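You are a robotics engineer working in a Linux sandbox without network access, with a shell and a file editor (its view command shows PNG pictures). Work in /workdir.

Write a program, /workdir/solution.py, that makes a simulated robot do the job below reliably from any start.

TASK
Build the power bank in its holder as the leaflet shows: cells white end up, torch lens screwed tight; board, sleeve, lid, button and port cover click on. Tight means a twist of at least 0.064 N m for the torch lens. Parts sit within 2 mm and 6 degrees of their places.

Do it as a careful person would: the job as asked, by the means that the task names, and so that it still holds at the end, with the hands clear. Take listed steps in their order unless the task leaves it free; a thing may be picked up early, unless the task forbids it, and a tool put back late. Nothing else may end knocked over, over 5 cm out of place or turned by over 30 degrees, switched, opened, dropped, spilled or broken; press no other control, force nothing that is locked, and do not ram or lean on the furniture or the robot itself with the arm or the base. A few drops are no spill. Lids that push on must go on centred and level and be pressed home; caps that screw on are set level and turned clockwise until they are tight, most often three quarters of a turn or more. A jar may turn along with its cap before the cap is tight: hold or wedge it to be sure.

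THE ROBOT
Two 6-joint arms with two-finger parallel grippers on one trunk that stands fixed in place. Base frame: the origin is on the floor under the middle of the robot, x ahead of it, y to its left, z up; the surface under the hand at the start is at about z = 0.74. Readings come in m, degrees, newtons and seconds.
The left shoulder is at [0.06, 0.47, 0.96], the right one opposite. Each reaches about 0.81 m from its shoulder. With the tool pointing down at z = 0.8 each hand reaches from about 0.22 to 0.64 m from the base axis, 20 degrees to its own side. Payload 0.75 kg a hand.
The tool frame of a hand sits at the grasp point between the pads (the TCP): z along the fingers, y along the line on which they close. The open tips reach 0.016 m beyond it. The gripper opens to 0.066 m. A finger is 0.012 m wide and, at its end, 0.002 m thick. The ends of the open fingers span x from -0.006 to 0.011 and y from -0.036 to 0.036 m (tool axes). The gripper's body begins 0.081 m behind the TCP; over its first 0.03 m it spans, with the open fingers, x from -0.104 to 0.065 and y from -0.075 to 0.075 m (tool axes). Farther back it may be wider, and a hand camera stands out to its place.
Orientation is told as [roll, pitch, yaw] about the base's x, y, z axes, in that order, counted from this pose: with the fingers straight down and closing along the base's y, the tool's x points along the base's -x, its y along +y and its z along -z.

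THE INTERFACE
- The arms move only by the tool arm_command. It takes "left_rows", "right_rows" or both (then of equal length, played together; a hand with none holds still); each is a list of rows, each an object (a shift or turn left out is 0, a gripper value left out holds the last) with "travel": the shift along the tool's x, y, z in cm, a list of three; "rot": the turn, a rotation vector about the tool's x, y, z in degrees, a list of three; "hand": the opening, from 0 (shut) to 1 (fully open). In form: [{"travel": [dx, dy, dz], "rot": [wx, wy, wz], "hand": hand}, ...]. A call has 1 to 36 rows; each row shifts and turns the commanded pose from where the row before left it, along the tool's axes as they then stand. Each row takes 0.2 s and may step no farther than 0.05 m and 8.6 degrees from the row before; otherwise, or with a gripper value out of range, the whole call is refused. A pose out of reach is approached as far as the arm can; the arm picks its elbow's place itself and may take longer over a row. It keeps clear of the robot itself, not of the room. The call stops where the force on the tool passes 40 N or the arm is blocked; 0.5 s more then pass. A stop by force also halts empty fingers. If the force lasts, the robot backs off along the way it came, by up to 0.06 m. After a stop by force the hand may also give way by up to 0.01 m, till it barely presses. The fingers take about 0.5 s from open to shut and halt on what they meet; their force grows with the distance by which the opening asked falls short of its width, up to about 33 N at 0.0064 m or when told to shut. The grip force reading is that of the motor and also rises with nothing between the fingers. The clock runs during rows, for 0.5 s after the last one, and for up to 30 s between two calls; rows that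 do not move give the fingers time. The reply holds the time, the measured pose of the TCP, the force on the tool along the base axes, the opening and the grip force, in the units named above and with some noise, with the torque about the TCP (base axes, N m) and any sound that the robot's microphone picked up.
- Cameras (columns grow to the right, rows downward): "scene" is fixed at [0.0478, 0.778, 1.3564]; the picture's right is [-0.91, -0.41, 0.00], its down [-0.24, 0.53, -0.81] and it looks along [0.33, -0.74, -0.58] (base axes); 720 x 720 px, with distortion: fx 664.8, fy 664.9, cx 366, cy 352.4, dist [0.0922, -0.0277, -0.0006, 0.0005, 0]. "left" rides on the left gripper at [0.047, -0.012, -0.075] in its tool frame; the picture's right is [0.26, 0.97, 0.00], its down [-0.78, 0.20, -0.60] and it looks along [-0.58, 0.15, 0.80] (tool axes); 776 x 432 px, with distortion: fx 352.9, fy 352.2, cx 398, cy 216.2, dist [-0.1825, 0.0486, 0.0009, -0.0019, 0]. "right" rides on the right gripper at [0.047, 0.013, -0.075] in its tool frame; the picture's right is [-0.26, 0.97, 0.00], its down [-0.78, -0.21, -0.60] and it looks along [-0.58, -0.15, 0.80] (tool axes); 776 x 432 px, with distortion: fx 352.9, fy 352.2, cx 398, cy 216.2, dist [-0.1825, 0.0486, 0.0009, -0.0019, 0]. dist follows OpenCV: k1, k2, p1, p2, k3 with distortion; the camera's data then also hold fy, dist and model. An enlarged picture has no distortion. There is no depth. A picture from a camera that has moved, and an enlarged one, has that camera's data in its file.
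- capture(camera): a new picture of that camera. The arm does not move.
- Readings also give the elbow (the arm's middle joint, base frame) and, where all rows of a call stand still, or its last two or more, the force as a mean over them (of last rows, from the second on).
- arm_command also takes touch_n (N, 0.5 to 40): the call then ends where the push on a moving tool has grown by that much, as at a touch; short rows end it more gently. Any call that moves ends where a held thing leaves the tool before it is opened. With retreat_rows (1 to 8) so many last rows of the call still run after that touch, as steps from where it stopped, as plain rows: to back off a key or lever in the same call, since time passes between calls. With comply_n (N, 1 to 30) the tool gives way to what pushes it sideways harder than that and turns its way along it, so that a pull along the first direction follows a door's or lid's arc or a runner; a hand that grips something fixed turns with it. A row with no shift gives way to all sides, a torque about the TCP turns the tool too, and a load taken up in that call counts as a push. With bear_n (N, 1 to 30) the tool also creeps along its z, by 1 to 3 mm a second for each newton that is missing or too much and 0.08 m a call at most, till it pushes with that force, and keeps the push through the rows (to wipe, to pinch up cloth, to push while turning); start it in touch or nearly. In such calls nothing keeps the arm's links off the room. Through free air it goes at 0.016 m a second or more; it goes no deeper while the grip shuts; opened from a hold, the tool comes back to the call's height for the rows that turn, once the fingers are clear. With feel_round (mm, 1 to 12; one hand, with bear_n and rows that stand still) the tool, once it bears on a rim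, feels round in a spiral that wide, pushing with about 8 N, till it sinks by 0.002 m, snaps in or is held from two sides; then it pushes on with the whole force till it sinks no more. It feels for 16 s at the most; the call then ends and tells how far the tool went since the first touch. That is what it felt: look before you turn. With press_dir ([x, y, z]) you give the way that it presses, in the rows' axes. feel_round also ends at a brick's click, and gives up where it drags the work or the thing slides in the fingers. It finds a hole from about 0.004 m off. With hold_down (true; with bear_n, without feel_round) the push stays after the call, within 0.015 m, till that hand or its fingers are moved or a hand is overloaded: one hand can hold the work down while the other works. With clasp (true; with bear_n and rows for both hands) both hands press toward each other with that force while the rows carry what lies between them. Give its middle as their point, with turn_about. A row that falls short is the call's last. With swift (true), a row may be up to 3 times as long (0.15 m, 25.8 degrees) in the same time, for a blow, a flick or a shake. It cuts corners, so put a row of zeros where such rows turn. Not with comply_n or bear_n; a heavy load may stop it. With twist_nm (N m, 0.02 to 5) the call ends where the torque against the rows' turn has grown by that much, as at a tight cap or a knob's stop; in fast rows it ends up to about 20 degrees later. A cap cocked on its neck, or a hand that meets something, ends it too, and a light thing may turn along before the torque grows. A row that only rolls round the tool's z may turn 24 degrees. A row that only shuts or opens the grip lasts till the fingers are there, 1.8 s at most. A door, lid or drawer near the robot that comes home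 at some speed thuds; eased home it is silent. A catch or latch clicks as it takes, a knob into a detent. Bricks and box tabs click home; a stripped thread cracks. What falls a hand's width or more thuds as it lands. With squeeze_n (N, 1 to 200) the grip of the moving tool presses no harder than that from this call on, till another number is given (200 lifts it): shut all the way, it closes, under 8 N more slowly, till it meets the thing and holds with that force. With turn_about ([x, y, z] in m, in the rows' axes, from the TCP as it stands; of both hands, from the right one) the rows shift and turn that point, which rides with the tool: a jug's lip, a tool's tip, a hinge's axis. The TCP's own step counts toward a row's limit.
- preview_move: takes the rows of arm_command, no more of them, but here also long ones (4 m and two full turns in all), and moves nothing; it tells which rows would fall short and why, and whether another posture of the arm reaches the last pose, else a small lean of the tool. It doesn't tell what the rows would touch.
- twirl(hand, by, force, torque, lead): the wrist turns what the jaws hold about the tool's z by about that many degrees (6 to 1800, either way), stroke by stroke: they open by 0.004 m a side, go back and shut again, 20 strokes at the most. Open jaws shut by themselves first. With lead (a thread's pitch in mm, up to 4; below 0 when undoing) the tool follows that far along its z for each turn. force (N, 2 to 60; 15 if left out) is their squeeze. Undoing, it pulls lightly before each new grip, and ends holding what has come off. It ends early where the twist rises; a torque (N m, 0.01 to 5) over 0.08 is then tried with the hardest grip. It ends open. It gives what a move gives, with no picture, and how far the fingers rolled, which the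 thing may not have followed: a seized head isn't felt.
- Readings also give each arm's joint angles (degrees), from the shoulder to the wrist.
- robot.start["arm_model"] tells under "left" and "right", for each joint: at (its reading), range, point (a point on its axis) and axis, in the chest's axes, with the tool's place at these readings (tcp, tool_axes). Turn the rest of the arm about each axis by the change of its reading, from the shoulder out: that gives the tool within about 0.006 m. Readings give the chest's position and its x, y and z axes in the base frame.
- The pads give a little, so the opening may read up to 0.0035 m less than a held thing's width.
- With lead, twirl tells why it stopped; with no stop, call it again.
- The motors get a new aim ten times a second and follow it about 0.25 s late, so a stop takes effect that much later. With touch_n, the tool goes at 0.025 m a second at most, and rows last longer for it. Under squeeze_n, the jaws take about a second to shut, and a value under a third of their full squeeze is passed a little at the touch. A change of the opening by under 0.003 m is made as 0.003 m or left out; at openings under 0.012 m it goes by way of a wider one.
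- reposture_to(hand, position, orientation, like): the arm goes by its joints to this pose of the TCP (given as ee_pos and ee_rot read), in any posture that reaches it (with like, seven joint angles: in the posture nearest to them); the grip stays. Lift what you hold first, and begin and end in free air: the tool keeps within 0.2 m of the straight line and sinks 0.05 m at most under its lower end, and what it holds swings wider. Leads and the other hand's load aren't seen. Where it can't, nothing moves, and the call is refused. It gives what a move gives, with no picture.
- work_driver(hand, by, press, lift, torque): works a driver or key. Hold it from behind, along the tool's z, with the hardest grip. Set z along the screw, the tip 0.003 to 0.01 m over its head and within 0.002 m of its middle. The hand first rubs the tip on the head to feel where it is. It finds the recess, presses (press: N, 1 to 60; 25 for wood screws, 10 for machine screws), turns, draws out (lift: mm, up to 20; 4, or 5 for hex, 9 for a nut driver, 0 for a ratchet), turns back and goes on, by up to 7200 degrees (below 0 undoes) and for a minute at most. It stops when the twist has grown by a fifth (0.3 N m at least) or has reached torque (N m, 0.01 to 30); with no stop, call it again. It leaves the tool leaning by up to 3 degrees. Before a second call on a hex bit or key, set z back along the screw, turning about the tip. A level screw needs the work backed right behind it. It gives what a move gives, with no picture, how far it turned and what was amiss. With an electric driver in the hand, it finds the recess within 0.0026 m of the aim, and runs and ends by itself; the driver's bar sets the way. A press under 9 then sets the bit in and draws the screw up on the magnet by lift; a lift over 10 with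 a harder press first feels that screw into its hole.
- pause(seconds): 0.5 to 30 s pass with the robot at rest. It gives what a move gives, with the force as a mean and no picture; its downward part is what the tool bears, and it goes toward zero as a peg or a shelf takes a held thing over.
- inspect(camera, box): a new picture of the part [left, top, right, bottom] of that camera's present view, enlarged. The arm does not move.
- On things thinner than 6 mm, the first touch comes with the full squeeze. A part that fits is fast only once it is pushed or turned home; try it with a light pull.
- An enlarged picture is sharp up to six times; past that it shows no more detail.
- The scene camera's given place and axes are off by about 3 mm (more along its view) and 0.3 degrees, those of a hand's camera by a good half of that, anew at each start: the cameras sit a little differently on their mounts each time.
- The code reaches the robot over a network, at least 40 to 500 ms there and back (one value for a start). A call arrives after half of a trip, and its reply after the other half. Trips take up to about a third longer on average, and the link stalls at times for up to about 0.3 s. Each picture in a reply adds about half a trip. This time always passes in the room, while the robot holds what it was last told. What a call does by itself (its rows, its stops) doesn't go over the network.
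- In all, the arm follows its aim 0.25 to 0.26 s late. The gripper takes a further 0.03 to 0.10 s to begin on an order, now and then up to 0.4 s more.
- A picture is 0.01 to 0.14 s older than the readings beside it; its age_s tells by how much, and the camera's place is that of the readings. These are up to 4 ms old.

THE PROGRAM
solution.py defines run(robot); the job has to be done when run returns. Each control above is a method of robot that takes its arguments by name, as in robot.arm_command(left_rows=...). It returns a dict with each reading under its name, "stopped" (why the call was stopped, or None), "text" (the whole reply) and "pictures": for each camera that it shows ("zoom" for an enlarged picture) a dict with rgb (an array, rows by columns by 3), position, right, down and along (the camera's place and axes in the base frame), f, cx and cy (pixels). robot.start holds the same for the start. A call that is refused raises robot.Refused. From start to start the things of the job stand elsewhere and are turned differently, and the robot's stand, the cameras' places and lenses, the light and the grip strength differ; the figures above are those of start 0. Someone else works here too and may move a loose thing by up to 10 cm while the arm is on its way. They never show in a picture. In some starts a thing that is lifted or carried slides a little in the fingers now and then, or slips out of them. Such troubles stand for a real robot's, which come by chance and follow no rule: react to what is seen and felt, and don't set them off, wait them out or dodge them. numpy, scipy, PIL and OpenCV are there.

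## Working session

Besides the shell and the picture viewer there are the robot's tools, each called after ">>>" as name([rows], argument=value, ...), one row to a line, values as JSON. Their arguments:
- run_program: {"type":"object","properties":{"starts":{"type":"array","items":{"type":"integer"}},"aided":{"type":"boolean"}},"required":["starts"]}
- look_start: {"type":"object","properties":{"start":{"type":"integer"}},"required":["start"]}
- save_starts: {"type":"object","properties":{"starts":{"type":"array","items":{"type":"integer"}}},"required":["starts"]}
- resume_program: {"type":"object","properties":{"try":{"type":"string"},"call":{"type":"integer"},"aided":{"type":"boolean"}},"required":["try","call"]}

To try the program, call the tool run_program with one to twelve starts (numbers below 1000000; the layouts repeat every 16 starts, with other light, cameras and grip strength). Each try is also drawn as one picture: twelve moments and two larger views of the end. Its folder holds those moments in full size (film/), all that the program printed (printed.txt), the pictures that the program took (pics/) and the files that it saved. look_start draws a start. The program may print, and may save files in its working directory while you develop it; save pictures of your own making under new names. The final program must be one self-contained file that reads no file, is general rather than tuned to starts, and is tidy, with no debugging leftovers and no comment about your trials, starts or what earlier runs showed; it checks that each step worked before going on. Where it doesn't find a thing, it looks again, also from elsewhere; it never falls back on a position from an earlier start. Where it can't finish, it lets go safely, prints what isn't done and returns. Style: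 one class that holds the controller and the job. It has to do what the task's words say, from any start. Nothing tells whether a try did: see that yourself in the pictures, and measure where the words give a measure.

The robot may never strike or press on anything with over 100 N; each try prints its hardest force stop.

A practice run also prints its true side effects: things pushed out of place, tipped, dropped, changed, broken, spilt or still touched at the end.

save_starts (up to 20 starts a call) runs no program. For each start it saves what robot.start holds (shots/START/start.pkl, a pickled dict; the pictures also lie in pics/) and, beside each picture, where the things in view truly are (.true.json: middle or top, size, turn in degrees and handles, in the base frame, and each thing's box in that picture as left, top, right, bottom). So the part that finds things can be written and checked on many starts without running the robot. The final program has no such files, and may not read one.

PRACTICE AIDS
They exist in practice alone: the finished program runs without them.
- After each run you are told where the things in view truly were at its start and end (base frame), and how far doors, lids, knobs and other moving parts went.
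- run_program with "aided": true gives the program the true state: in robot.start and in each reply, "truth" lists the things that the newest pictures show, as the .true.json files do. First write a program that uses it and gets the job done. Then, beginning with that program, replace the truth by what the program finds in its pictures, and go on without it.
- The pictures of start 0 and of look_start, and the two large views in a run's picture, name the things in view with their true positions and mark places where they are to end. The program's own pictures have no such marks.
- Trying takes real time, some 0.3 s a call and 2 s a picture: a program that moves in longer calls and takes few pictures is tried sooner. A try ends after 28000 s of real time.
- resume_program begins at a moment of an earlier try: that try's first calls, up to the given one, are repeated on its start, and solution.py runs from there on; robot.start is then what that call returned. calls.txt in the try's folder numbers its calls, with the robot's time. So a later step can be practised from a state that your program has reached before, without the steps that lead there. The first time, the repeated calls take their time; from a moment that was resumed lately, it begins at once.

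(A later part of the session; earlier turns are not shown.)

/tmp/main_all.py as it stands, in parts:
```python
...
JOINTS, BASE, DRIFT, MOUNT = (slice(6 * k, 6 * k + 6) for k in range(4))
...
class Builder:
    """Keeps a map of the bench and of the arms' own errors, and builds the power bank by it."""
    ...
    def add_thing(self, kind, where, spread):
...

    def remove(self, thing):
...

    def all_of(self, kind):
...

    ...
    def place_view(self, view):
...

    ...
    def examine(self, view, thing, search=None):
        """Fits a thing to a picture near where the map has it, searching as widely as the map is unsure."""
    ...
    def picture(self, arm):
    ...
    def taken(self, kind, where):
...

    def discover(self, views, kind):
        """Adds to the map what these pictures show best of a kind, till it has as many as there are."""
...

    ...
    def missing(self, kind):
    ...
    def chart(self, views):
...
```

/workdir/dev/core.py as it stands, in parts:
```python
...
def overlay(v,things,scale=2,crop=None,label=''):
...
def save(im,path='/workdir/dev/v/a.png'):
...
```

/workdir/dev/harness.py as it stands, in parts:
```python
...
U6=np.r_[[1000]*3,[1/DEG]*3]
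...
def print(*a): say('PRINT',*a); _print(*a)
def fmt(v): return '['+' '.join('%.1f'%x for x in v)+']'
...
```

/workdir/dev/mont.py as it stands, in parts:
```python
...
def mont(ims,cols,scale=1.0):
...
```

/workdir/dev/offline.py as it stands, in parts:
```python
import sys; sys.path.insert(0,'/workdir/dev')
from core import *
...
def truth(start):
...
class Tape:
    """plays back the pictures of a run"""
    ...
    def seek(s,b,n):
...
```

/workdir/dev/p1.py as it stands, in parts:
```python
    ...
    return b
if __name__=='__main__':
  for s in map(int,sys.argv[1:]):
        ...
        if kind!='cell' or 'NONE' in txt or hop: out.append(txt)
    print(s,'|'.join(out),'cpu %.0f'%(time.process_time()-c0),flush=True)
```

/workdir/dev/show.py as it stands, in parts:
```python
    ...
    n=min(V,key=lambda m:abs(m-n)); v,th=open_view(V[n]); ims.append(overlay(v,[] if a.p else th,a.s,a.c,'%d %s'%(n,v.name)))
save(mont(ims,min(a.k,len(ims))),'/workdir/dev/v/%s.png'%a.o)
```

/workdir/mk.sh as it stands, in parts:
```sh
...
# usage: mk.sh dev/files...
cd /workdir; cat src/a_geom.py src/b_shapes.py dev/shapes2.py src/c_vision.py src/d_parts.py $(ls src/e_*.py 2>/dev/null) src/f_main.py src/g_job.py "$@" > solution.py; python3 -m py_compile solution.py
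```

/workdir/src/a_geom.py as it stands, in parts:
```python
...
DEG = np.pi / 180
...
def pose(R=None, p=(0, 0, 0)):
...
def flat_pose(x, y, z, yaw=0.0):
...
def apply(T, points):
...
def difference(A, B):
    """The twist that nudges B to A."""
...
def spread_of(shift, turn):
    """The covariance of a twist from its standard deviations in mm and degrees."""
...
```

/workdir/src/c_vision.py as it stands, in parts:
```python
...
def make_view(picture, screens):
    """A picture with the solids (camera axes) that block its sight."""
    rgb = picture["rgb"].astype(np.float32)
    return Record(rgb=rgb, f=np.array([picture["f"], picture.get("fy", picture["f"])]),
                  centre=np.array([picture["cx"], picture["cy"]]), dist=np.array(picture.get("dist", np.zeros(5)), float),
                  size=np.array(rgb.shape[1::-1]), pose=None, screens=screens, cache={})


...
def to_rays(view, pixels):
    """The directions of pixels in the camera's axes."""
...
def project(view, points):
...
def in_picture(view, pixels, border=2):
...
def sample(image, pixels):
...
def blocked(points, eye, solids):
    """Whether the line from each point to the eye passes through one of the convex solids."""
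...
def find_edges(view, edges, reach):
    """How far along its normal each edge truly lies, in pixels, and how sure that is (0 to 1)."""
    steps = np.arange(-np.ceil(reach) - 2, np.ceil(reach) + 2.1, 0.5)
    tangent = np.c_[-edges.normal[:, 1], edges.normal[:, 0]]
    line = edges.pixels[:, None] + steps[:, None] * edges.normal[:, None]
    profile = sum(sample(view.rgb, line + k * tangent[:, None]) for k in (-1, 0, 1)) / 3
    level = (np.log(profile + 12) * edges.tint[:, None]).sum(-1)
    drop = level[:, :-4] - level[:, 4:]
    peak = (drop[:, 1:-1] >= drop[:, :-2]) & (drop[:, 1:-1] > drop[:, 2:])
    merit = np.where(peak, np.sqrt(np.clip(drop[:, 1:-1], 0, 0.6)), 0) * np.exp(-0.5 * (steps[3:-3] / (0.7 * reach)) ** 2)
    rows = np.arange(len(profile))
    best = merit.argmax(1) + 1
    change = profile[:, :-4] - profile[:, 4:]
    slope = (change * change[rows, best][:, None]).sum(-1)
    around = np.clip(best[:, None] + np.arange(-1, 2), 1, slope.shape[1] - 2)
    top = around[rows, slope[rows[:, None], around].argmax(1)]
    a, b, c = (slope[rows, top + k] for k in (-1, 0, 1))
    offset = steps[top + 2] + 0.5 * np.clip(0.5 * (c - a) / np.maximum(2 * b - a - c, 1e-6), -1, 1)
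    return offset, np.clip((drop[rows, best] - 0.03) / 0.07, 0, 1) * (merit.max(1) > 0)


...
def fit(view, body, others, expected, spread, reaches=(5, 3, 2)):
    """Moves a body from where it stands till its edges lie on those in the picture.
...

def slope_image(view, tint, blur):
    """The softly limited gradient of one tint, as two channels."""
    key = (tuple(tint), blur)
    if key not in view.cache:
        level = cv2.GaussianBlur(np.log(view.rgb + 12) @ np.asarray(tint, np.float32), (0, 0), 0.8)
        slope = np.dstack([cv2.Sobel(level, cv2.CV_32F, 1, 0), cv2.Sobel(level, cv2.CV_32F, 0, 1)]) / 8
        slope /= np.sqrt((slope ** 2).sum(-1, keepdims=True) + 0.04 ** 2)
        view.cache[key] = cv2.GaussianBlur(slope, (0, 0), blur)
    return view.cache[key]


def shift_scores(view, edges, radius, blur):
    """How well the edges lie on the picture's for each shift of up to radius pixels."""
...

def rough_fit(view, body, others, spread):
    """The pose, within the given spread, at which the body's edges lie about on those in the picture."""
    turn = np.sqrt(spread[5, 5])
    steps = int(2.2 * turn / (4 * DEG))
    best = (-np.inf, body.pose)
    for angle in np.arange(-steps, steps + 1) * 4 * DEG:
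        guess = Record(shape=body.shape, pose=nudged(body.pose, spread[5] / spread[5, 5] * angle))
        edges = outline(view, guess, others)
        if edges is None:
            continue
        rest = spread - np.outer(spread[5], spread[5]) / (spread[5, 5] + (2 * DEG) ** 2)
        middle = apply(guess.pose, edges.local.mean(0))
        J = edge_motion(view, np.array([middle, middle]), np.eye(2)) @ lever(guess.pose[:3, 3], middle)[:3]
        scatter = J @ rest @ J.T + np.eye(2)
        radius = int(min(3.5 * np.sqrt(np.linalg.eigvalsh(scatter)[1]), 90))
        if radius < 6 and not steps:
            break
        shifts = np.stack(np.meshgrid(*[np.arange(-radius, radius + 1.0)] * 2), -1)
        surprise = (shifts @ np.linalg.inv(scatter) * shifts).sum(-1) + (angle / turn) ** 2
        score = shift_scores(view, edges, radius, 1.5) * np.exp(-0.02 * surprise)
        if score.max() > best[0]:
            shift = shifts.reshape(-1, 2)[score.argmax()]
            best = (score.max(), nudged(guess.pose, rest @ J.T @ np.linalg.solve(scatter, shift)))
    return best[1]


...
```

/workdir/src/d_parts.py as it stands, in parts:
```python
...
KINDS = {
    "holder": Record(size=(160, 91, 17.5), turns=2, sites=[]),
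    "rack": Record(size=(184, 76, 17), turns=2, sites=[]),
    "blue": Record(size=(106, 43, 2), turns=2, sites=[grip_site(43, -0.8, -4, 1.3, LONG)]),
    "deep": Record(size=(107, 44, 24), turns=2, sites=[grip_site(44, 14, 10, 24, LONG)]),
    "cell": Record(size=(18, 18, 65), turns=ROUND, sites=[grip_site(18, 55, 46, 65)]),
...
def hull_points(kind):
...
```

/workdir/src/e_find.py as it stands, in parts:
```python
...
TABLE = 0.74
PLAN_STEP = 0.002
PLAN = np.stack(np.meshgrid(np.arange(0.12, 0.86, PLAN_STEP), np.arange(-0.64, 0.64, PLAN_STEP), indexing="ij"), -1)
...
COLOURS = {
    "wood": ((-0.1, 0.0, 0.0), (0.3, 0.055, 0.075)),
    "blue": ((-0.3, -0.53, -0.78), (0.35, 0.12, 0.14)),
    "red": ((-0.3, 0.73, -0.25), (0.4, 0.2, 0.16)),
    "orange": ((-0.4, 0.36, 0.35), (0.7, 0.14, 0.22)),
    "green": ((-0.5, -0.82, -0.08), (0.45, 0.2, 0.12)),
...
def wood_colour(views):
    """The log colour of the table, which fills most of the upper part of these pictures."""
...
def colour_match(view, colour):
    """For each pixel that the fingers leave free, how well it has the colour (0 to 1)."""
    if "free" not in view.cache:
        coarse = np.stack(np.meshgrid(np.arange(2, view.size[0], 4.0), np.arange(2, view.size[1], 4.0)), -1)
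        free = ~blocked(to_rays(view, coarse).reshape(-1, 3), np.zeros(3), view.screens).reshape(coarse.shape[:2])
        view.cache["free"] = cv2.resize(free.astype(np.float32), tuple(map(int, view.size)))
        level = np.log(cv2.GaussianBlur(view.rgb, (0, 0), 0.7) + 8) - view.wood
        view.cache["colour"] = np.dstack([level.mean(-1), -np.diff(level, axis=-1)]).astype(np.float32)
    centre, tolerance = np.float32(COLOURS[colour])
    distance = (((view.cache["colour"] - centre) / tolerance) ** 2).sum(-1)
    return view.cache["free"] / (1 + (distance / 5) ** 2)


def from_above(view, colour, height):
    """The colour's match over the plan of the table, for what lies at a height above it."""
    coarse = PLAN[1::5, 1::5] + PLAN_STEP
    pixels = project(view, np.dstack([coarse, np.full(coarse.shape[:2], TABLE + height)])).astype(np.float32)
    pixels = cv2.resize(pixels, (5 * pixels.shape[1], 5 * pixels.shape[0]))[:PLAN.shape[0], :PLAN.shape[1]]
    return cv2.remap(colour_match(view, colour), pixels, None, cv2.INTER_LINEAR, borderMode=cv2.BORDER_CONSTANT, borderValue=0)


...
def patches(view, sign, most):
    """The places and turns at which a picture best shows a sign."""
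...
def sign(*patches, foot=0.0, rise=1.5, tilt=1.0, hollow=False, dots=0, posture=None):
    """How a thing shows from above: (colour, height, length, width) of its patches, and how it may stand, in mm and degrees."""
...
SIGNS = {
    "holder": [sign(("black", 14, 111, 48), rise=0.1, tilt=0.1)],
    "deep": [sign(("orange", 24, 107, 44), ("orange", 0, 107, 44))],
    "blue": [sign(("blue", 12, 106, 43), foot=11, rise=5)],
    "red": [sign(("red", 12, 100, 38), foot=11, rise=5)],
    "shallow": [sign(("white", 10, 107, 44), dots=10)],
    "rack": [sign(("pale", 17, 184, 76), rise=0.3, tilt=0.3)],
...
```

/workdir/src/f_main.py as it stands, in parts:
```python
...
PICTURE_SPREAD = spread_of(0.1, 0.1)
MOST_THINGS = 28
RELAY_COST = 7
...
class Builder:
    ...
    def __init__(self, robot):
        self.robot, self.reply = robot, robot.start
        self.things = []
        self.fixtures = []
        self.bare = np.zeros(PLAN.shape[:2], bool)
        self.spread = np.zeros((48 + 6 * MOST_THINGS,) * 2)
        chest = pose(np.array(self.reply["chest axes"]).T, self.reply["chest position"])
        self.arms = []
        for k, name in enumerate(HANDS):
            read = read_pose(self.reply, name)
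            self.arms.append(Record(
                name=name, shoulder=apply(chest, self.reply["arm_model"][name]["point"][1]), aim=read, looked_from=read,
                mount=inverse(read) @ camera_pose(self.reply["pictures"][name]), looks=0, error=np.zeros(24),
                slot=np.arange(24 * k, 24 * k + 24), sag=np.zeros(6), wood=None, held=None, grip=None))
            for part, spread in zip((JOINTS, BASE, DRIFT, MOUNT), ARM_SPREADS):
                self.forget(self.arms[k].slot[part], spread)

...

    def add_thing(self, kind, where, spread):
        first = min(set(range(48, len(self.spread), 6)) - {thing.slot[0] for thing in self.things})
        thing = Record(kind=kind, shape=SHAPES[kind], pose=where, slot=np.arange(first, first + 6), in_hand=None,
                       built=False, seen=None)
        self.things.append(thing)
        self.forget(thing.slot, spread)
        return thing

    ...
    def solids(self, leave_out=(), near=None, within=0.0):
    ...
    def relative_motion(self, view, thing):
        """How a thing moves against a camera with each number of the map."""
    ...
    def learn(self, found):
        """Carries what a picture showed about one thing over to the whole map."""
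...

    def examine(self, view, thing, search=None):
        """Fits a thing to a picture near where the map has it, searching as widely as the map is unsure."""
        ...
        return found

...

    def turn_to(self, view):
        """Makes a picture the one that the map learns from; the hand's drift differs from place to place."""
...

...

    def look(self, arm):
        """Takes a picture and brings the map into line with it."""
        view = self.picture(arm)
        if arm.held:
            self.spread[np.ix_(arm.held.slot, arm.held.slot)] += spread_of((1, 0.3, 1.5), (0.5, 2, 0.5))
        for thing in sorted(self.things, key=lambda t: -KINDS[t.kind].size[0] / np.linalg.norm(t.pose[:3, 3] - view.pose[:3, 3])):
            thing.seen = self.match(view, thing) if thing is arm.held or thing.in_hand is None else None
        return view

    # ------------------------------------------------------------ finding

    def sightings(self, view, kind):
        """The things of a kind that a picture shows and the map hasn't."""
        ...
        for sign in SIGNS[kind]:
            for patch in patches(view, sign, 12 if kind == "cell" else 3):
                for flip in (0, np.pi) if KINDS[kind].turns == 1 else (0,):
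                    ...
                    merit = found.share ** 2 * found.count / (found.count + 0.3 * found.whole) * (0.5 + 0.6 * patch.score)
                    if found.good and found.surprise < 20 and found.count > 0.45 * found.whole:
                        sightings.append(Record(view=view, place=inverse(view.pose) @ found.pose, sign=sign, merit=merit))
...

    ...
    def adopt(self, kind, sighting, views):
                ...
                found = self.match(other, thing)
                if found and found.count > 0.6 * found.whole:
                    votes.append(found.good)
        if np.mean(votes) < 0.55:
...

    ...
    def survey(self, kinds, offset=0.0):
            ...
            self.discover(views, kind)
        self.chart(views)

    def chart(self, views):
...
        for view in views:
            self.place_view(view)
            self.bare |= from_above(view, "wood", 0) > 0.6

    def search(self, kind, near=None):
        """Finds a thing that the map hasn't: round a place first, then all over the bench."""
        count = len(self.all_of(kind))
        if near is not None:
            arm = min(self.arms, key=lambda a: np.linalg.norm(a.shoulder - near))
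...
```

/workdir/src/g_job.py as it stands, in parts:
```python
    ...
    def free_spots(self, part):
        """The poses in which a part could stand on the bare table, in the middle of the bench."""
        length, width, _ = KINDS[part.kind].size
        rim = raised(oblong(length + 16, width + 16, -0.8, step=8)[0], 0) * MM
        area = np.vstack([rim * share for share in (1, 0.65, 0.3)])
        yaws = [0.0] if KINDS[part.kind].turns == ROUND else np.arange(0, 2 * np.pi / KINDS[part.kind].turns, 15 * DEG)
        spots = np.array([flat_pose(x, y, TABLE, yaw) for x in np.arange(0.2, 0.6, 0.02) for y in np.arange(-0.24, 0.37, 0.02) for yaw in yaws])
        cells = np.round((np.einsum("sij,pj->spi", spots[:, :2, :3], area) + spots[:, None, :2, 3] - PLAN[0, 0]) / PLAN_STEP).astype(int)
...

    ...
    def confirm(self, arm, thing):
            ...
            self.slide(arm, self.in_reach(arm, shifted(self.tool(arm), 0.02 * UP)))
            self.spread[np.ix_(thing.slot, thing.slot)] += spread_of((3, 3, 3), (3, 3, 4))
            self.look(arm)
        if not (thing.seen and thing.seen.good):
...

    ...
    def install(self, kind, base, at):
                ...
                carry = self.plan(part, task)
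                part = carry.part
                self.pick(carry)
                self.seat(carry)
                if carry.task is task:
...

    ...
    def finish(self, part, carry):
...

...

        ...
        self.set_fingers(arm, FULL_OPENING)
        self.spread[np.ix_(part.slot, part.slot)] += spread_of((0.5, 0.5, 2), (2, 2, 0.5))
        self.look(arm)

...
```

>>> run_program(starts=[16,18,19,24,29,30])

```text
start 16: the simulator could not run this start; take another

start 18: the simulator could not run this start; take another

start 19: the simulator could not run this start; take another

start 24: the simulator could not run this start; take another

start 29: the simulator could not run this start; take another

start 30: the simulator could not run this start; take another
```

```bash
cd /workdir; ls -la runs | tail -9; ls runs/020* | head -40; tail -5 runs/020_start16/log.txt
```

```text
drwxr-xr-x  4 agent agent 4096 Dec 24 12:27 019_start26
drwxr-xr-x  4 agent agent 4096 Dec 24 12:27 019_start27
drwxr-xr-x  4 agent agent 4096 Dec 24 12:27 019_start29
drwxr-xr-x  4 agent agent 4096 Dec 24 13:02 020_start16
drwxr-xr-x  4 agent agent 4096 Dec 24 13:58 020_start18
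drwxr-xr-x  4 agent agent 4096 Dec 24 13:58 020_start19
drwxr-xr-x  4 agent agent 4096 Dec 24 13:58 020_start24
drwxr-xr-x  4 agent agent 4096 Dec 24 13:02 020_start29
drwxr-xr-x  4 agent agent 4096 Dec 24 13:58 020_start30
runs/020_start16:
pics
printed.txt
solution.py
tape.pkl
views.pkl

runs/020_start18:
ck_blue.pkl
log.txt
pics
printed.txt
solution.py
tape.pkl
views.pkl

runs/020_start19:
ck_blue.pkl
log.txt
pics
printed.txt
solution.py
tape.pkl
views.pkl

runs/020_start24:
ck_blue.pkl
log.txt
pics
printed.txt
solution.py
tape.pkl
views.pkl

runs/020_start29:
pics
printed.txt
solution.py
tape.pkl
views.pkltail: cannot open 'runs/020_start16/log.txt' for reading: No such file or directory
```

```bash
cd /workdir; for s in 16 18 19 24 29 30; do echo == $s; ls -la --time-style=full-iso runs/020_start$s | awk '{print $5,$7,$9}' | tail -n +4 | tr '\n' ';'; echo; ls runs/020_start$s/pics | wc -l; cat runs/020_start$s/printed.txt | tail -3; cut -c1-250 runs/020_start$s/log.txt 2>/dev/null | tail -4; done; uptime; free -m; ps aux --sort=-%cpu | head -5
```

```text
== 16
4096 13:04:02.013532890 .link;4096 13:04:01.983057810 pics;0 13:02:37.197529312 printed.txt;85667 13:02:36.623808526 solution.py;73308 13:04:02.073532892 tape.pkl;10153 13:04:02.101532893 views.pkl;
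50
== 18
4096 13:58:20.957943189 .link;939905 13:58:20.565625388 ck_blue.pkl;449 13:58:20.925670345 log.txt;4096 13:04:16.911645517 pics;0 13:03:09.413530671 printed.txt;85667 13:03:08.828064290 solution.py;72913 13:04:16.961533520 tape.pkl;10153 13:04:16.969533520 views.pkl;
50
46 46s SURVEY holder[430  93] deep[347  68] blue[301 -81] red[389 -82] shallow[ 337 -242] sleeve[ 552 -277] lid[ 428 -322] board[ 487 -140] cell[282 299] cell[362 178] cell[502 203] cell[450 311] cell[451 274] cell[413 273] cell[410 346] cell[448 347
46 46s PLAN blue [301.4 -81.1 749.8 0.2 -0.2 89.6] left direct cost 1.8 lean -8 at [-15.0 0.0 0.1] cpu 0.3
== 19
4096 13:58:19.213670273 .link;939904 13:58:18.085670225 ck_blue.pkl;455 13:58:19.125670269 log.txt;4096 13:03:56.862930568 pics;0 13:02:39.530107865 printed.txt;85667 13:02:38.952121781 solution.py;73244 13:03:56.877532673 tape.pkl;10153 13:03:56.885532673 views.pkl;
50
46 53s SURVEY holder[470  58] deep[352 262] blue[ 332 -122] red[ 419 -109] shallow[ 350 -314] sleeve[ 628 -250] lid[ 515 -288] board[ 484 -121] cell[471 402] cell[389  72] cell[534 149] cell[497 226] cell[496 263] cell[459 226] cell[495 299] cell[458
46 53s PLAN blue [332.1 -121.9 749.0 0.3 0.1 98.7] left direct cost 3.8 lean -24 at [-15.0 0.0 -0.3] cpu 0.3
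== 24
4096 13:58:21.432521558 .link;966931 13:58:21.173410493 ck_blue.pkl;460 13:58:21.405670365 log.txt;4096 13:03:54.718440164 pics;0 13:02:37.109544504 printed.txt;85667 13:02:36.546988221 solution.py;72835 13:03:54.745532583 tape.pkl;10153 13:03:54.755966071 views.pkl;
50
46 51s SURVEY holder[477 -57] deep[386 -60] blue[ 339 -212] red[ 427 -213] shallow[ 326 -376] rack[455 121] sleeve[ 616 -449] lid[ 440 -424] board[ 514 -215] cell[307 233] cell[576 214] cell[475  84] cell[474 157] cell[475 121] cell[549  84] cell[437
46 51s PLAN blue [338.6 -211.9 749.1 0.1 0.0 89.2] right direct cost 1.5 lean -8 at [0.0 0.0 0.1] cpu 0.2
== 29
4096 13:04:00.893532842 .link;4096 13:04:00.887885426 pics;0 13:02:38.735364286 printed.txt;85667 13:02:38.120797547 solution.py;73309 13:04:00.917532843 tape.pkl;10153 13:04:00.933532844 views.pkl;
50
== 30
4096 13:58:20.999202588 .link;966926 13:58:20.333670320 ck_blue.pkl;460 13:58:20.969670347 log.txt;4096 13:04:24.023906955 pics;0 13:03:10.269530707 printed.txt;85667 13:03:09.640159541 solution.py;72843 13:04:24.085533821 tape.pkl;10153 13:04:24.101533821 views.pkl;
50
46 55s SURVEY holder[423  52] deep[283 250] blue[277 -98] red[ 364 -100] shallow[ 296 -253] rack[437 261] sleeve[ 566 -289] lid[ 422 -309] board[ 452 -102] cell[288 107] cell[496   6] cell[372 249] cell[326 364] cell[457 261] cell[456 297] cell[512 2
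46 55s PLAN blue [276.6 -97.9 750.1 -1.1 -0.3 88.4] left direct cost 1.7 lean -8 at [-15.0 0.0 0.1] cpu 0.3
 13:58:44 up  3:27,  0 users,  load average: 10.02, 15.35, 14.36
               total        used        free      shared  buff/cache   available
Mem:            3984         322        3708          13         154        3661
Swap:              0           0           0
USER       PID %CPU %MEM    VSZ   RSS TTY      STAT START   TIME COMMAND
root        51  8.7  0.0      0     0 ?        S    10:31  18:14 [kswapd0]
root      4057  2.6  0.0      0     0 ?        I<   13:23   0:54 [kworker/1:1H-kblockd]
root         1  0.4  0.3  65440 13228 ?        S<Ll 10:31   0:50 /process_api --firecracker-init --addr 0.0.0.0:2024 --max-ws-buffer-size 32768 --block-local-connections --log-vsock-port 5002 --control-vsock-port 5001 --listen-vsock-port 2024 --tcp-readiness-only --auth-required
```

```bash
cd /workdir; python3 - <<'E'
s=open('src/c_vision.py').read()
s=s.replace('''    rgb = picture["rgb"].astype(np.float32)
''','''    rgb = np.ascontiguousarray(picture["rgb"], np.uint8)
''').replace("screens=screens, cache={})","screens=screens, tones=None)")
s=s.replace("sum(sample(view.rgb, line + k * tangent[:, None]) for k","sum(sample(view.rgb, line + k * tangent[:, None]).astype(np.float32) for k")
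a=s.index("def slope_image(");b=s.index("def rough_fit(")
s=s[:a]+'''def shift_scores(view, edges, radius):
    """How well the edges lie on the picture's for each shift of up to radius pixels."""
    pixels = np.round(edges.pixels).astype(int)
    low, high = np.maximum(pixels.min(0) - radius - 5, 0), pixels.max(0) + radius + 6
    logs = np.log(view.rgb[low[1]:high[1], low[0]:high[0]] + np.float32(12))
    score = np.zeros((2 * radius + 1, 2 * radius + 1), np.float32)
    for tint in np.unique(edges.tint, axis=0):
        level = cv2.GaussianBlur(cv2.transform(logs, tint[None]), (0, 0), 0.8)
        dx, dy = cv2.Sobel(level, cv2.CV_32F, 1, 0) / 8, cv2.Sobel(level, cv2.CV_32F, 0, 1) / 8
        soft = np.sqrt(dx ** 2 + dy ** 2 + 0.04 ** 2)
        slope = cv2.copyMakeBorder(cv2.GaussianBlur(cv2.merge([dx / soft, dy / soft]), (0, 0), 1.5), *[radius] * 4, cv2.BORDER_CONSTANT, value=0)
        rows = (edges.tint == tint).all(1)
        for (u, v), normal in zip(pixels[rows] - low, edges.normal[rows].astype(np.float32)):
            score -= slope[v:v + 2 * radius + 1, u:u + 2 * radius + 1] @ normal
    return score / (len(pixels) + 5)


'''+s[b:]
s=s.replace("shift_scores(view, edges, radius, 1.5)","shift_scores(view, edges, radius)")
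open('src/c_vision.py','w').write(s)
s=open('src/e_find.py').read()
a=s.index('    if "free" not in view.cache');b=s.index("def from_above(")
s=s[:a]+'''    if view.tones is None:
        coarse = np.stack(np.meshgrid(np.arange(2, view.size[0], 4.0), np.arange(2, view.size[1], 4.0)), -1)
        hidden = blocked(to_rays(view, coarse).reshape(-1, 3), np.zeros(3), view.screens).reshape(coarse.shape[:2])
        level = np.log(cv2.GaussianBlur(view.rgb.astype(np.float32), (0, 0), 0.7) + 8) - view.wood
        tones = np.dstack([level.mean(-1), -np.diff(level, axis=-1)])
        tones[cv2.resize(hidden.astype(np.uint8), tuple(map(int, view.size))) > 0] = 2
        view.tones = np.clip(np.round(tones * 64) + 128, 0, 255).astype(np.uint8)
    centre, tolerance = COLOURS[colour]
    table = ((((np.arange(256)[:, None] - 128) / 64 - centre) / tolerance) ** 2).astype(np.float32)
    distance = cv2.transform(cv2.LUT(view.tones, table[None]), np.ones((1, 3), np.float32))
    return 1 / (1 + (distance / 5) ** 2)


'''+s[b:]
open('src/e_find.py','w').write(s)
E
cat > dev/v10.py <<'E'
# replays the survey of a run offline
import sys,time,resource; sys.path.insert(0,'/workdir/dev')
from offline import *
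def replay(d):
    tp=Tape(d); b=Builder(tp); views=[]
    for n in list(tp.V)[:22]: views.append(b.picture(tp.seek(b,n)))
    for arm in b.arms:
        own=[v for v in views if v.arm is arm]; arm.wood=wood_colour(own)
        for v in own: v.wood=arm.wood
    return b,views
if __name__=='__main__':
  for d in sys.argv[1:]:
    c=time.process_time(); b,views=replay(d)
    for k in SIGNS: b.discover(views,k)
    b.chart(views)
    print(d,'missing',[(k,b.missing(k)) for k in SIGNS if b.missing(k)],'cpu %.0f'%(time.process_time()-c),'MB',resource.getrusage(0).ru_maxrss//1000,flush=True)
    im=cv2.cvtColor((b.bare*200).astype(np.uint8),cv2.COLOR_GRAY2BGR)
    for t in b.things:
        p=((apply(t.pose,hull_points(t.kind))[:,:2]-PLAN[0,0])/PLAN_STEP)[:,::-1].astype(np.int32); cv2.polylines(im,[cv2.convexHull(p)],True,(0,0,255))
    cv2.imwrite('/tmp/bare_%s.png'%d[-2:],im[::-1,::-1])
E
(python3 dev/v10.py runs/020_start{16,18,19} > /tmp/a.txt 2>&1 &  python3 dev/v10.py runs/020_start{24,29,30} > /tmp/b.txt 2>&1; wait); cat /tmp/a.txt /tmp/b.txt; python3 -c "
import cv2,numpy as np
i=[cv2.imread('/tmp/bare_%d.png'%k) for k in(16,18,19,24,29,30)]
cv2.imwrite('/workdir/dev/v/a.png',np.vstack([np.hstack(i[k:k+2]) for k in(0,2,4)]))"
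```

```text
/workdir/src/e_find.py:26: RuntimeWarning: divide by zero encountered in log
  level = np.log(np.vstack([view.rgb[:140:3, ::3].reshape(-1, 3) for view in views]) + 8)
runs/020_start16 missing [('rack', 1)] cpu 34 MB 151
numpy/lib/_function_base_impl.py:1518: RuntimeWarning: invalid value encountered in subtract
  a = op(a[slice1], a[slice2])
runs/020_start18 missing [('rack', 1)] cpu 33 MB 162
runs/020_start19 missing [('rack', 1)] cpu 36 MB 162
/workdir/src/e_find.py:26: RuntimeWarning: divide by zero encountered in log
  level = np.log(np.vstack([view.rgb[:140:3, ::3].reshape(-1, 3) for view in views]) + 8)
runs/020_start24 missing [] cpu 37 MB 157
runs/020_start29 missing [('shallow', 1)] cpu 31 MB 157
runs/020_start30 missing [] cpu 33 MB 157
```

View /workdir/dev/v/a.png

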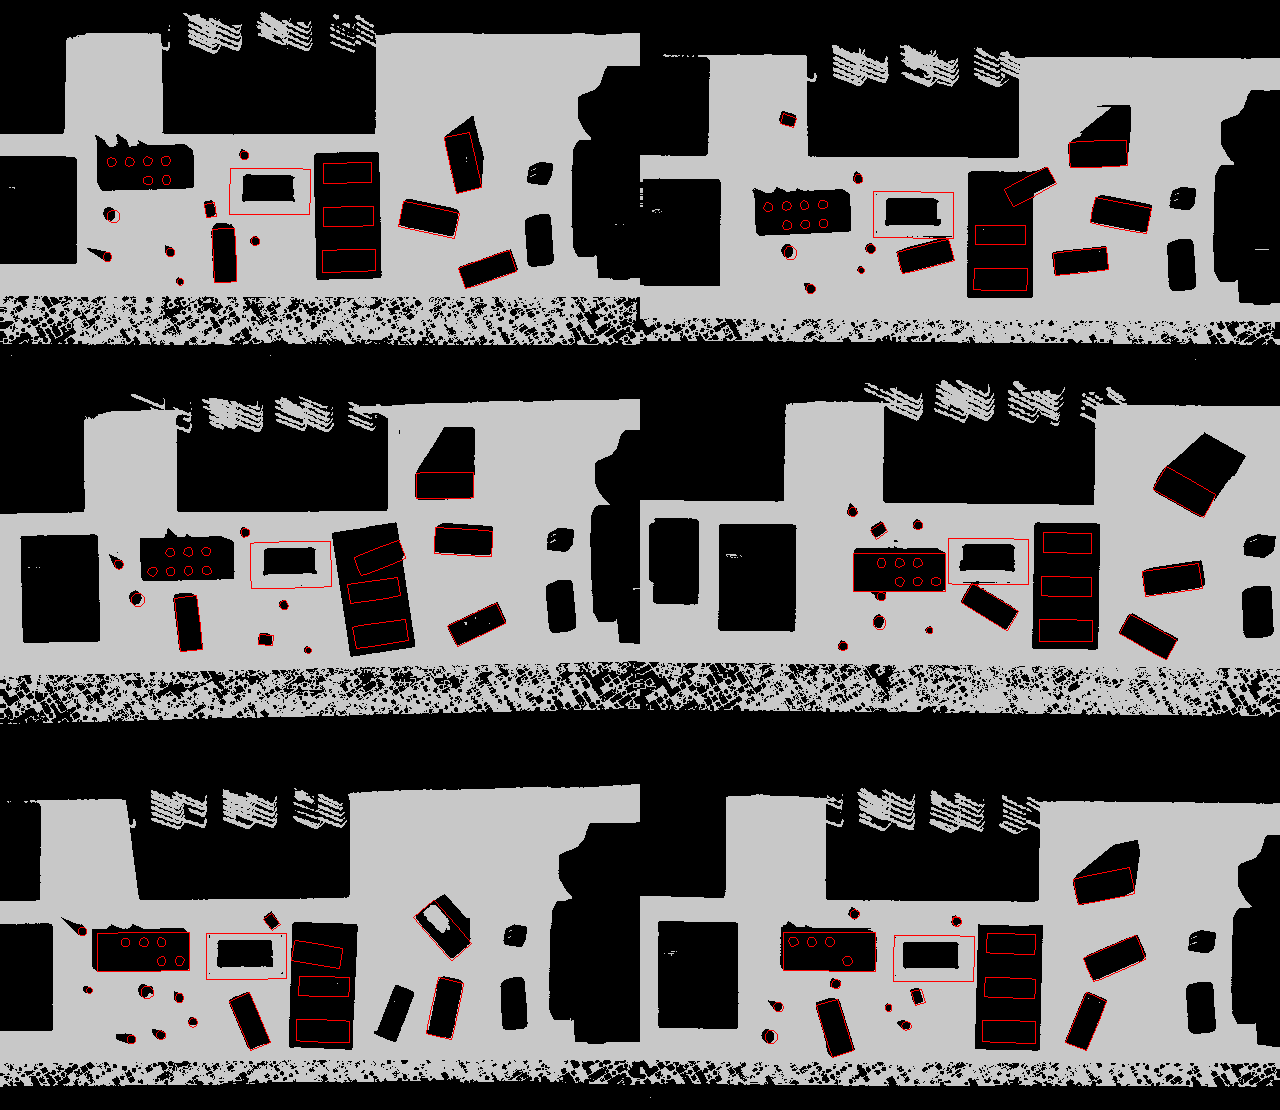

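```bash
cd /workdir; sed -i 's/for view in views\]) + 8)/for view in views]) + 8.0)/' src/e_find.py; cat > dev/v11.py <<'E'
import sys; sys.path.insert(0,'/workdir/dev')
from v10 import *
d,kind=sys.argv[1:3]; b,views=replay(d)
for k in SIGNS:
    if k==kind: break
    b.discover(views,k)
ims=[]
for i,v in enumerate(views):
    b.place_view(v)
    for sg in SIGNS[kind]:
        for p in patches(v,sg,3):
            g=flat_pose(*p.place,TABLE,p.yaw)@sg.posture
            if b.taken(kind,g): continue
            t=b.add_thing(kind,g,sg.spread); f=b.examine(v,t,spread_of((4,4,.1),(.1,.1,4))); b.remove(t)
            m=f.share**2*f.count/(f.count+0.3*f.whole)*(0.5+0.6*p.score)
            print(i,p.place*1000,'score %.2f count %d/%d share %.2f surprise %.0f merit %.2f'%(p.score,f.count,f.whole,f.share,f.surprise,m))
            c=project(v,f.pose[:3,3]).astype(int); c=np.clip(c,(110,70),v.size-(110,70)); t.pose=f.pose
            if f.count>0.45*f.whole: ims.append(overlay(v,[t],1.9,(c[0]-110,c[1]-70,c[0]+110,c[1]+70),str(i)))
save(mont(ims[:6],3),'/workdir/dev/v/%s.png'%sys.argv[3])
E
python3 dev/v11.py runs/020_start29 shallow a & python3 dev/v11.py runs/020_start16 rack b > /tmp/b.txt; wait; cat /tmp/b.txt; python3 -c "
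import cv2,numpy as np
a,b=[cv2.imread('/workdir/dev/v/%s.png'%k) for k in 'ab']; w=max(a.shape[1],b.shape[1])
cv2.imwrite('/workdir/dev/v/a.png',np.vstack([cv2.copyMakeBorder(i,0,0,0,w-i.shape[1],0) for i in(a,b)]))"
```

```text
9 [ 322. -148.] score 0.61 count 275/350 share 1.00 surprise 0 merit 0.62
9 [ 360. -162.] score 0.39 count 240/350 share 0.80 surprise 0 merit 0.32
9 [ 284. -134.] score 0.29 count 153/345 share 0.86 surprise 0 merit 0.30
12 [ 326. -158.] score 0.56 count 262/350 share 0.98 surprise 28 merit 0.57
12 [ 288. -144.] score 0.41 count 264/350 share 0.69 surprise 17 merit 0.25
12 [ 286. -178.] score 0.26 count 281/350 share 0.45 surprise 7 merit 0.10
13 [ 364. -172.] score 0.25 count 226/350 share 0.37 surprise 3 merit 0.06
20 [ 322. -136.] score 0.59 count 254/350 share 1.00 surprise 22 merit 0.60
20 [ 360. -150.] score 0.42 count 350/350 share 0.54 surprise 17 merit 0.17
20 [ 284. -122.] score 0.26 count 132/328 share 0.83 surprise 13 merit 0.26
21 [ 320. -138.] score 0.67 count 262/297 share 0.99 surprise 21 merit 0.66
21 [ 282. -122.] score 0.39 count 297/297 share 0.53 surprise 6 merit 0.16
21 [ 358. -152.] score 0.37 count 174/297 share 0.79 surprise 4 merit 0.30
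4 [668. 542.] score 0.61 count 218/249 share 0.22 surprise 0 merit 0.03
5 [672. 538.] score 0.68 count 295/295 share 0.30 surprise 0 merit 0.06
6 [736. 348.] score 0.57 count 242/249 share 0.31 surprise 1 merit 0.06
7 [668. 528.] score 0.59 count 272/295 share 0.26 surprise 0 merit 0.04
12 [ 374. -604.] score 0.65 count 233/295 share 0.13 surprise 1 merit 0.01
13 [ 432. -530.] score 0.61 count 279/295 share 0.11 surprise 0 merit 0.01
13 [ 496. -566.] score 0.61 count 249/261 share 0.04 surprise 1 merit 0.00
14 [ 470. -604.] score 0.66 count 281/295 share 0.05 surprise 1 merit 0.00
14 [ 474. -530.] score 0.66 count 241/295 share 0.17 surprise 0 merit 0.02
14 [ 568. -604.] score 0.66 count 261/295 share 0.09 surprise 0 merit 0.01
15 [ 616. -604.] score 0.66 count 295/295 share 0.19 surprise 3 merit 0.02
15 [ 544. -604.] score 0.64 count 272/295 share 0.07 surprise 1 merit 0.00
16 [ 614. -604.] score 0.68 count 256/295 share 0.09 surprise 1 merit 0.01
18 [ 616. -604.] score 0.67 count 255/295 share 0.13 surprise 3 merit 0.01
18 [ 536. -558.] score 0.63 count 295/295 share 0.08 surprise 1 merit 0.00
19 [ 568. -604.] score 0.68 count 270/295 share 0.11 surprise 1 merit 0.01
19 [ 472. -520.] score 0.64 count 248/295 share 0.20 surprise 0 merit 0.03
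20 [ 432. -520.] score 0.66 count 242/295 share 0.20 surprise 0 merit 0.03
21 [ 370. -560.] score 0.50 count 160/295 share 0.14 surprise 2 merit 0.01
```

View /workdir/dev/v/a.png

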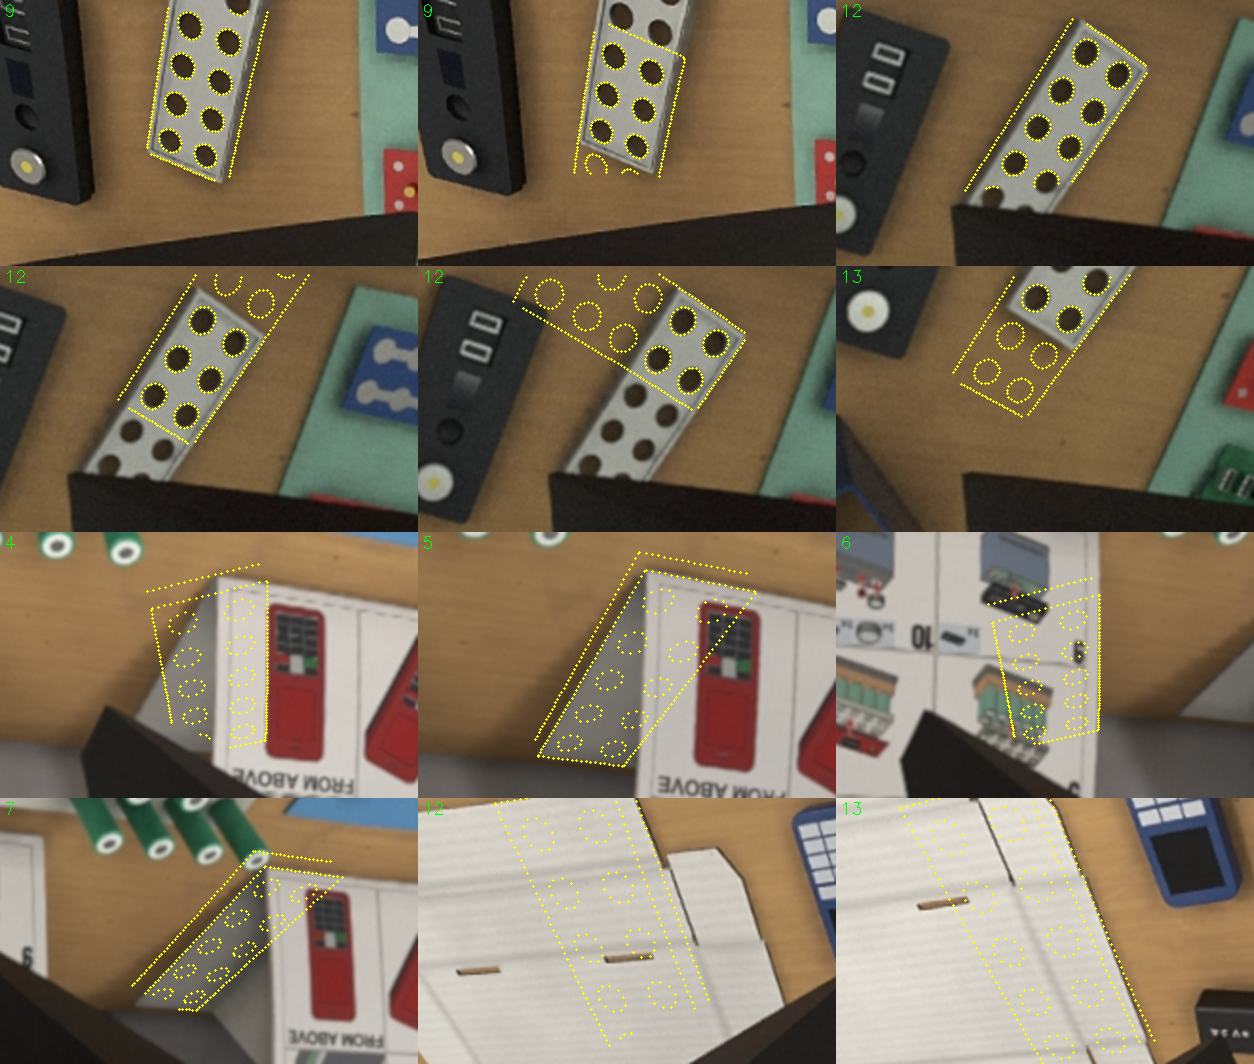

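```bash
cd /workdir; cat > dev/v12.py <<'E'
import sys; sys.path.insert(0,'/workdir/dev')
from v10 import *
d=sys.argv[1]; b,views=replay(d); st=int(d.split('start')[1]); T=truth(st)
_m=b.match; L=[]
def match(v,t):
    f=_m(v,t)
    if f and f.count>20: L.append('%d:%s%.0f'%([i for i,w in enumerate(views) if w is v][0],'' if f.good else '?',f.surprise))
    return f
b.match=match
for k in list(SIGNS)[:int(sys.argv[2])]:
    L.clear(); b.discover(views,k)
    e=[fmt(min((difference(t.pose,P)*U6 for kk,P in T if kk==k),key=lambda x:np.linalg.norm(x[:2]))[:5]) for t in b.all_of(k)[:1] if any(kk==k for kk,_ in T)]
    print(k,e,' '.join(L[:20]),'\n     ',*[fmt(a.error[JOINTS]/DEG) for a in b.arms])
E
python3 dev/v12.py runs/020_start29 5 > /tmp/a.txt & python3 dev/v12.py runs/020_start16 9 > /tmp/b.txt; wait; cat /tmp/a.txt /tmp/b.txt
```

```text
holder [] 7:7 9:0 2:1 3:0 1:0 10:0 0:0 19:?3 18:2 21:15 
      [1.4 0.3 -0.1 -2.2 0.9 -4.6] [-0.1 2.9 0.0 -2.3 -1.7 -2.6]
deep ['[3.9 -0.6 -1.0 0.2 -0.2]'] 0:1 2:0 9:1 10:1 8:0 20:?17 21:?32 19:?2 
      [1.4 0.0 -0.0 -2.2 1.0 -4.7] [-0.0 2.9 0.1 -2.2 -1.7 -2.6]
blue ['[13.6 4.3 0.3 0.7 0.3]'] 9:0 0:0 1:1 21:?32 20:29 12:?10 
      [2.3 -0.2 0.1 -2.3 1.1 -4.7] [1.0 3.2 -0.2 -4.0 -2.8 -2.4]
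red ['[8.0 3.6 0.2 -1.0 0.6]'] 9:1 1:0 8:0 2:0 21:26 20:13 19:5 13:?0 14:1 
      [1.8 -0.2 -0.0 -2.3 1.1 -4.6] [1.1 3.5 -1.5 -3.6 -0.6 -2.1]
shallow [] 10:0 20:?23 21:?6 12:42 13:8 11:4 8:?0 20:?2 19:?0 21:?3 12:23 13:?6 11:?0 
      [1.8 -0.2 -0.0 -2.3 1.1 -4.6] [1.1 3.5 -1.5 -3.6 -0.6 -2.1]
holder [] 4:3 2:0 7:3 8:3 9:3 0:0 10:2 18:2 19:1 20:0 21:1 15:1 
      [0.2 0.5 0.1 -1.0 0.0 -3.5] [-0.5 0.1 0.4 0.5 1.1 2.7]
deep ['[-1.2 -0.3 0.4 0.0 -0.1]'] 8:0 10:0 1:1 2:0 0:0 20:1 19:0 
      [0.2 0.3 0.3 -1.1 0.0 -3.4] [-0.4 0.1 0.4 0.5 1.1 2.7]
blue ['[-1.6 -0.5 -0.5 0.1 0.3]'] 20:1 12:1 13:0 10:1 9:1 1:0 2:0 
      [0.2 0.4 0.2 -1.1 0.0 -3.4] [-0.3 0.5 0.0 0.3 1.3 2.7]
red ['[-1.5 -0.7 -0.3 -0.8 0.1]'] 20:0 19:0 13:1 14:0 10:0 9:0 8:0 2:1 3:1 
      [0.2 0.5 0.2 -1.1 0.0 -3.4] [-0.3 0.6 -0.0 0.3 1.3 2.7]
shallow ['[-2.8 -0.3 -0.5 0.3 -0.2]'] 19:0 21:0 12:1 13:0 11:1 9:1 
      [0.2 0.5 0.2 -1.1 0.0 -3.4] [-0.2 0.9 -0.3 0.2 1.5 2.8]
rack []  
      [0.2 0.5 0.2 -1.1 0.0 -3.4] [-0.2 0.9 -0.3 0.2 1.5 2.8]
sleeve ['[-1.5 -1.1 -0.7 -0.1 -0.0]'] 17:2 19:1 14:5 15:8 16:1 13:2 12:1 21:0 11:0 7:1 6:1 
      [0.3 0.6 0.3 -1.2 -0.1 -3.4] [-0.2 1.1 -0.3 0.2 1.3 2.8]
lid [] 19:1 18:0 20:0 13:0 14:0 21:0 12:0 11:0 
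      [0.3 0.6 0.3 -1.1 -0.1 -3.4] [-0.2 1.2 -0.3 0.1 1.3 2.8]
board ['[-1.7 -0.7 -0.0 -0.0 -1.8]'] 18:1 20:1 14:1 15:1 21:1 8:0 7:1 9:0 3:1 10:1 4:0 
      [0.3 0.6 0.3 -1.2 -0.2 -3.4] [-0.2 1.2 -0.3 0.2 1.3 2.8]
```

```bash
cd /workdir; python3 - <<'E'
s=open('src/f_main.py').read()
a=s.index("    def examine(");b=s.index("    def turn_to(")
s=s[:a]+'''    def examine(self, view, thing, search=None, doubt=np.zeros((6, 6))):
        """Fits a thing to a picture near where the map has it, searching as widely as the map is unsure."""
        A = self.relative_motion(view, thing)
        spread = A @ self.spread @ A.T + A[:, thing.slot] @ doubt @ A[:, thing.slot].T + PICTURE_SPREAD
        middle = (view.pose[:3, 3] + thing.pose[:3, 3]) / 2
        others = self.solids([thing], middle, np.linalg.norm((middle - thing.pose[:3, 3])[:2]) + 0.06)
        guess = Record(shape=thing.shape, pose=rough_fit(view, thing, others, spread if search is None else search))
        found = fit(view, guess, others, thing.pose, spread)
        found.motion, found.before, found.doubt, found.twist = A, spread, doubt, difference(found.pose, thing.pose)
        found.surprise = found.twist @ np.linalg.solve(spread, found.twist)
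        if search is None and np.sqrt(np.trace(spread[:3, :3])) > 0.008:
            found.good = found.share > 0.8 and found.count > max(20, 0.5 * found.whole)
        else:
            found.good = found.share > 0.55 and found.count * found.share >= 10
        found.good &= found.surprise < 60
        return found

    def match(self, view, thing, watched=False):
        """Looks for a thing near where the map has it, farther off if it is watched, and learns from it if it is there."""
        if not in_picture(view, project(view, apply(thing.pose, hull_points(thing.kind)))).any():
            return None
        found = self.examine(view, thing)
        for doubt in SLIPS if thing is view.arm.held else NUDGES:
            if (found.good and found.surprise < 18 and found.share > 0.85 * watched) or not (found.good or watched):
                break
            again = self.examine(view, thing, doubt=doubt)
            if again.good and (not found.good or found.surprise >= 18 or again.share > found.share + 0.08):
                found = again
        if found.good:
            self.loosen(thing, found.doubt)
            self.learn(found)
            self.place_view(view)
        return found

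'''+s[b:]
a=s.index("    def look(");b=s.index("    # ------------------------------------------------------------ finding")
s=s[:a]+'''    def look(self, arm):
        """Takes a picture and brings the map into line with it."""
        view = self.picture(arm)
        if arm.held:
            self.loosen(arm.held, spread_of((1, 0.3, 1.5), (0.5, 2, 0.5)))
        for thing in sorted(self.things, key=lambda t: -KINDS[t.kind].size[0] / np.linalg.norm(t.pose[:3, 3] - view.pose[:3, 3])):
            thing.seen = self.match(view, thing, any(thing is other for other in self.watched))
        if arm.wood is not None:
            self.chart(view)
        return view

'''+s[b:]
s=s.replace('''    def add_thing(''','''    def loosen(self, thing, spread):
        self.spread[np.ix_(thing.slot, thing.slot)] += spread

    def add_thing(''')
s=s.replace("        self.fixtures = []\n","        self.watched = []\n        self.fixtures = []\n")
s=s.replace("MOST_THINGS =","NUDGES = (spread_of(2, 2), spread_of((7, 7, 4), (4, 4, 7)))\nSLIPS = (spread_of((3, 1, 3), (3, 5, 3)), spread_of((8, 1, 8), (3, 14, 3)))\nMOST_THINGS =")
s=s.replace('''        self.chart(views)

    def chart(self, views):
        """Notes where these pictures show the bare table."""
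        for view in views:
            self.place_view(view)
            self.bare |= from_above(view, "wood", 0) > 0.6
''','''        for view in views:
            self.place_view(view)
            self.chart(view)

    def chart(self, view):
        """Notes where a picture shows the bare table."""
        self.bare |= from_above(view, "wood", 0) > 0.6
''')
s=s.replace('12 if kind == "cell" else 3','{"cell": 12, "rack": 8}.get(kind, 3)')
s=s.replace("if found.good and found.surprise < 20 and found.count > 0.45 * found.whole:","if found.share > 0.7 and found.surprise < 20 and found.count > max(25, 0.45 * found.whole):")
s=s.replace("if found and found.count > 0.6 * found.whole:\n                    votes.append(found.good)","if found and found.count > 0.6 * found.whole:\n                    votes.append(found.share > 0.6)")
open('src/f_main.py','w').write(s)
s=open('src/e_find.py').read()
h='''    "holder": [sign(("black", 14, 111, 48), rise=0.1, tilt=0.1)],\n'''
s=s.replace(h,'').replace('''    "shallow": [sign''',h+'''    "shallow": [sign''')
open('src/e_find.py','w').write(s)
s=open('src/g_job.py').read()
s=s.replace("self.spread[np.ix_(thing.slot, thing.slot)] += spread_of((3, 3, 3), (3, 3, 4))\n            ","")
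s=s.replace("self.spread[np.ix_(part.slot, part.slot)] += spread_of((0.5, 0.5, 2), (2, 2, 0.5))","self.loosen(part, spread_of((0.5, 0.5, 2), (2, 2, 0.5)))")
s=s.replace("                part = carry.part\n","                part = carry.part\n                self.watched = [part, task.base]\n")
s=s.replace("np.arange(0.2, 0.6, 0.02) for y","front + np.arange(0.03, 0.3, 0.02) for y").replace("        length, width, _ = KINDS[part.kind].size\n        rim","        length, width, _ = KINDS[part.kind].size\n        front = self.all_of(\"holder\")[0].pose[0, 3] - 0.21\n        rim")
open('src/g_job.py','w').write(s)
s=open('dev/v10.py').read()
s=s.replace("    b.chart(views)\n","    T=truth(int(d.split('start')[1])); err=[min(np.linalg.norm((t.pose-P)[:2,3]) for t in b.all_of(k))*1000 for k,P in T if b.all_of(k)]\n").replace("'cpu %.0f'","'err %.0f %.0f'%(np.median(err),max(err)),'cpu %.0f'").replace("list(tp.V)[:22]","list(tp.V)[:14 if '019_' in d else 22]")
s=s[:s.index("    im=cv2")]
open('dev/v10.py','w').write(s)
E
(python3 dev/v10.py runs/020_start{16,18,19} runs/019_start{20,21,23} > /tmp/a.txt 2>&1 &  python3 dev/v10.py runs/020_start{24,29,30} runs/019_start{26,27,29} > /tmp/b.txt 2>&1; wait); cat /tmp/a.txt /tmp/b.txt
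```

```text
runs/020_start16 missing [] err 2 4 cpu 37 MB 161
runs/020_start18 missing [('rack', 1)] err 9 10 cpu 37 MB 167
runs/020_start19 missing [('rack', 1)] err 11 15 cpu 38 MB 167
runs/019_start20 missing [] err 2 2 cpu 21 MB 167
runs/019_start21 missing [] err 2 4 cpu 21 MB 167
runs/019_start23 missing [] err 8 10 cpu 19 MB 167
runs/020_start24 missing [] err 7 10 cpu 40 MB 161
runs/020_start29 missing [] err 12 16 cpu 34 MB 161
runs/020_start30 missing [] err 5 20 cpu 39 MB 161
runs/019_start26 missing [] err 3 5 cpu 20 MB 161
runs/019_start27 missing [] err 5 6 cpu 19 MB 161
runs/019_start29 missing [] err 3 6 cpu 18 MB 161
```

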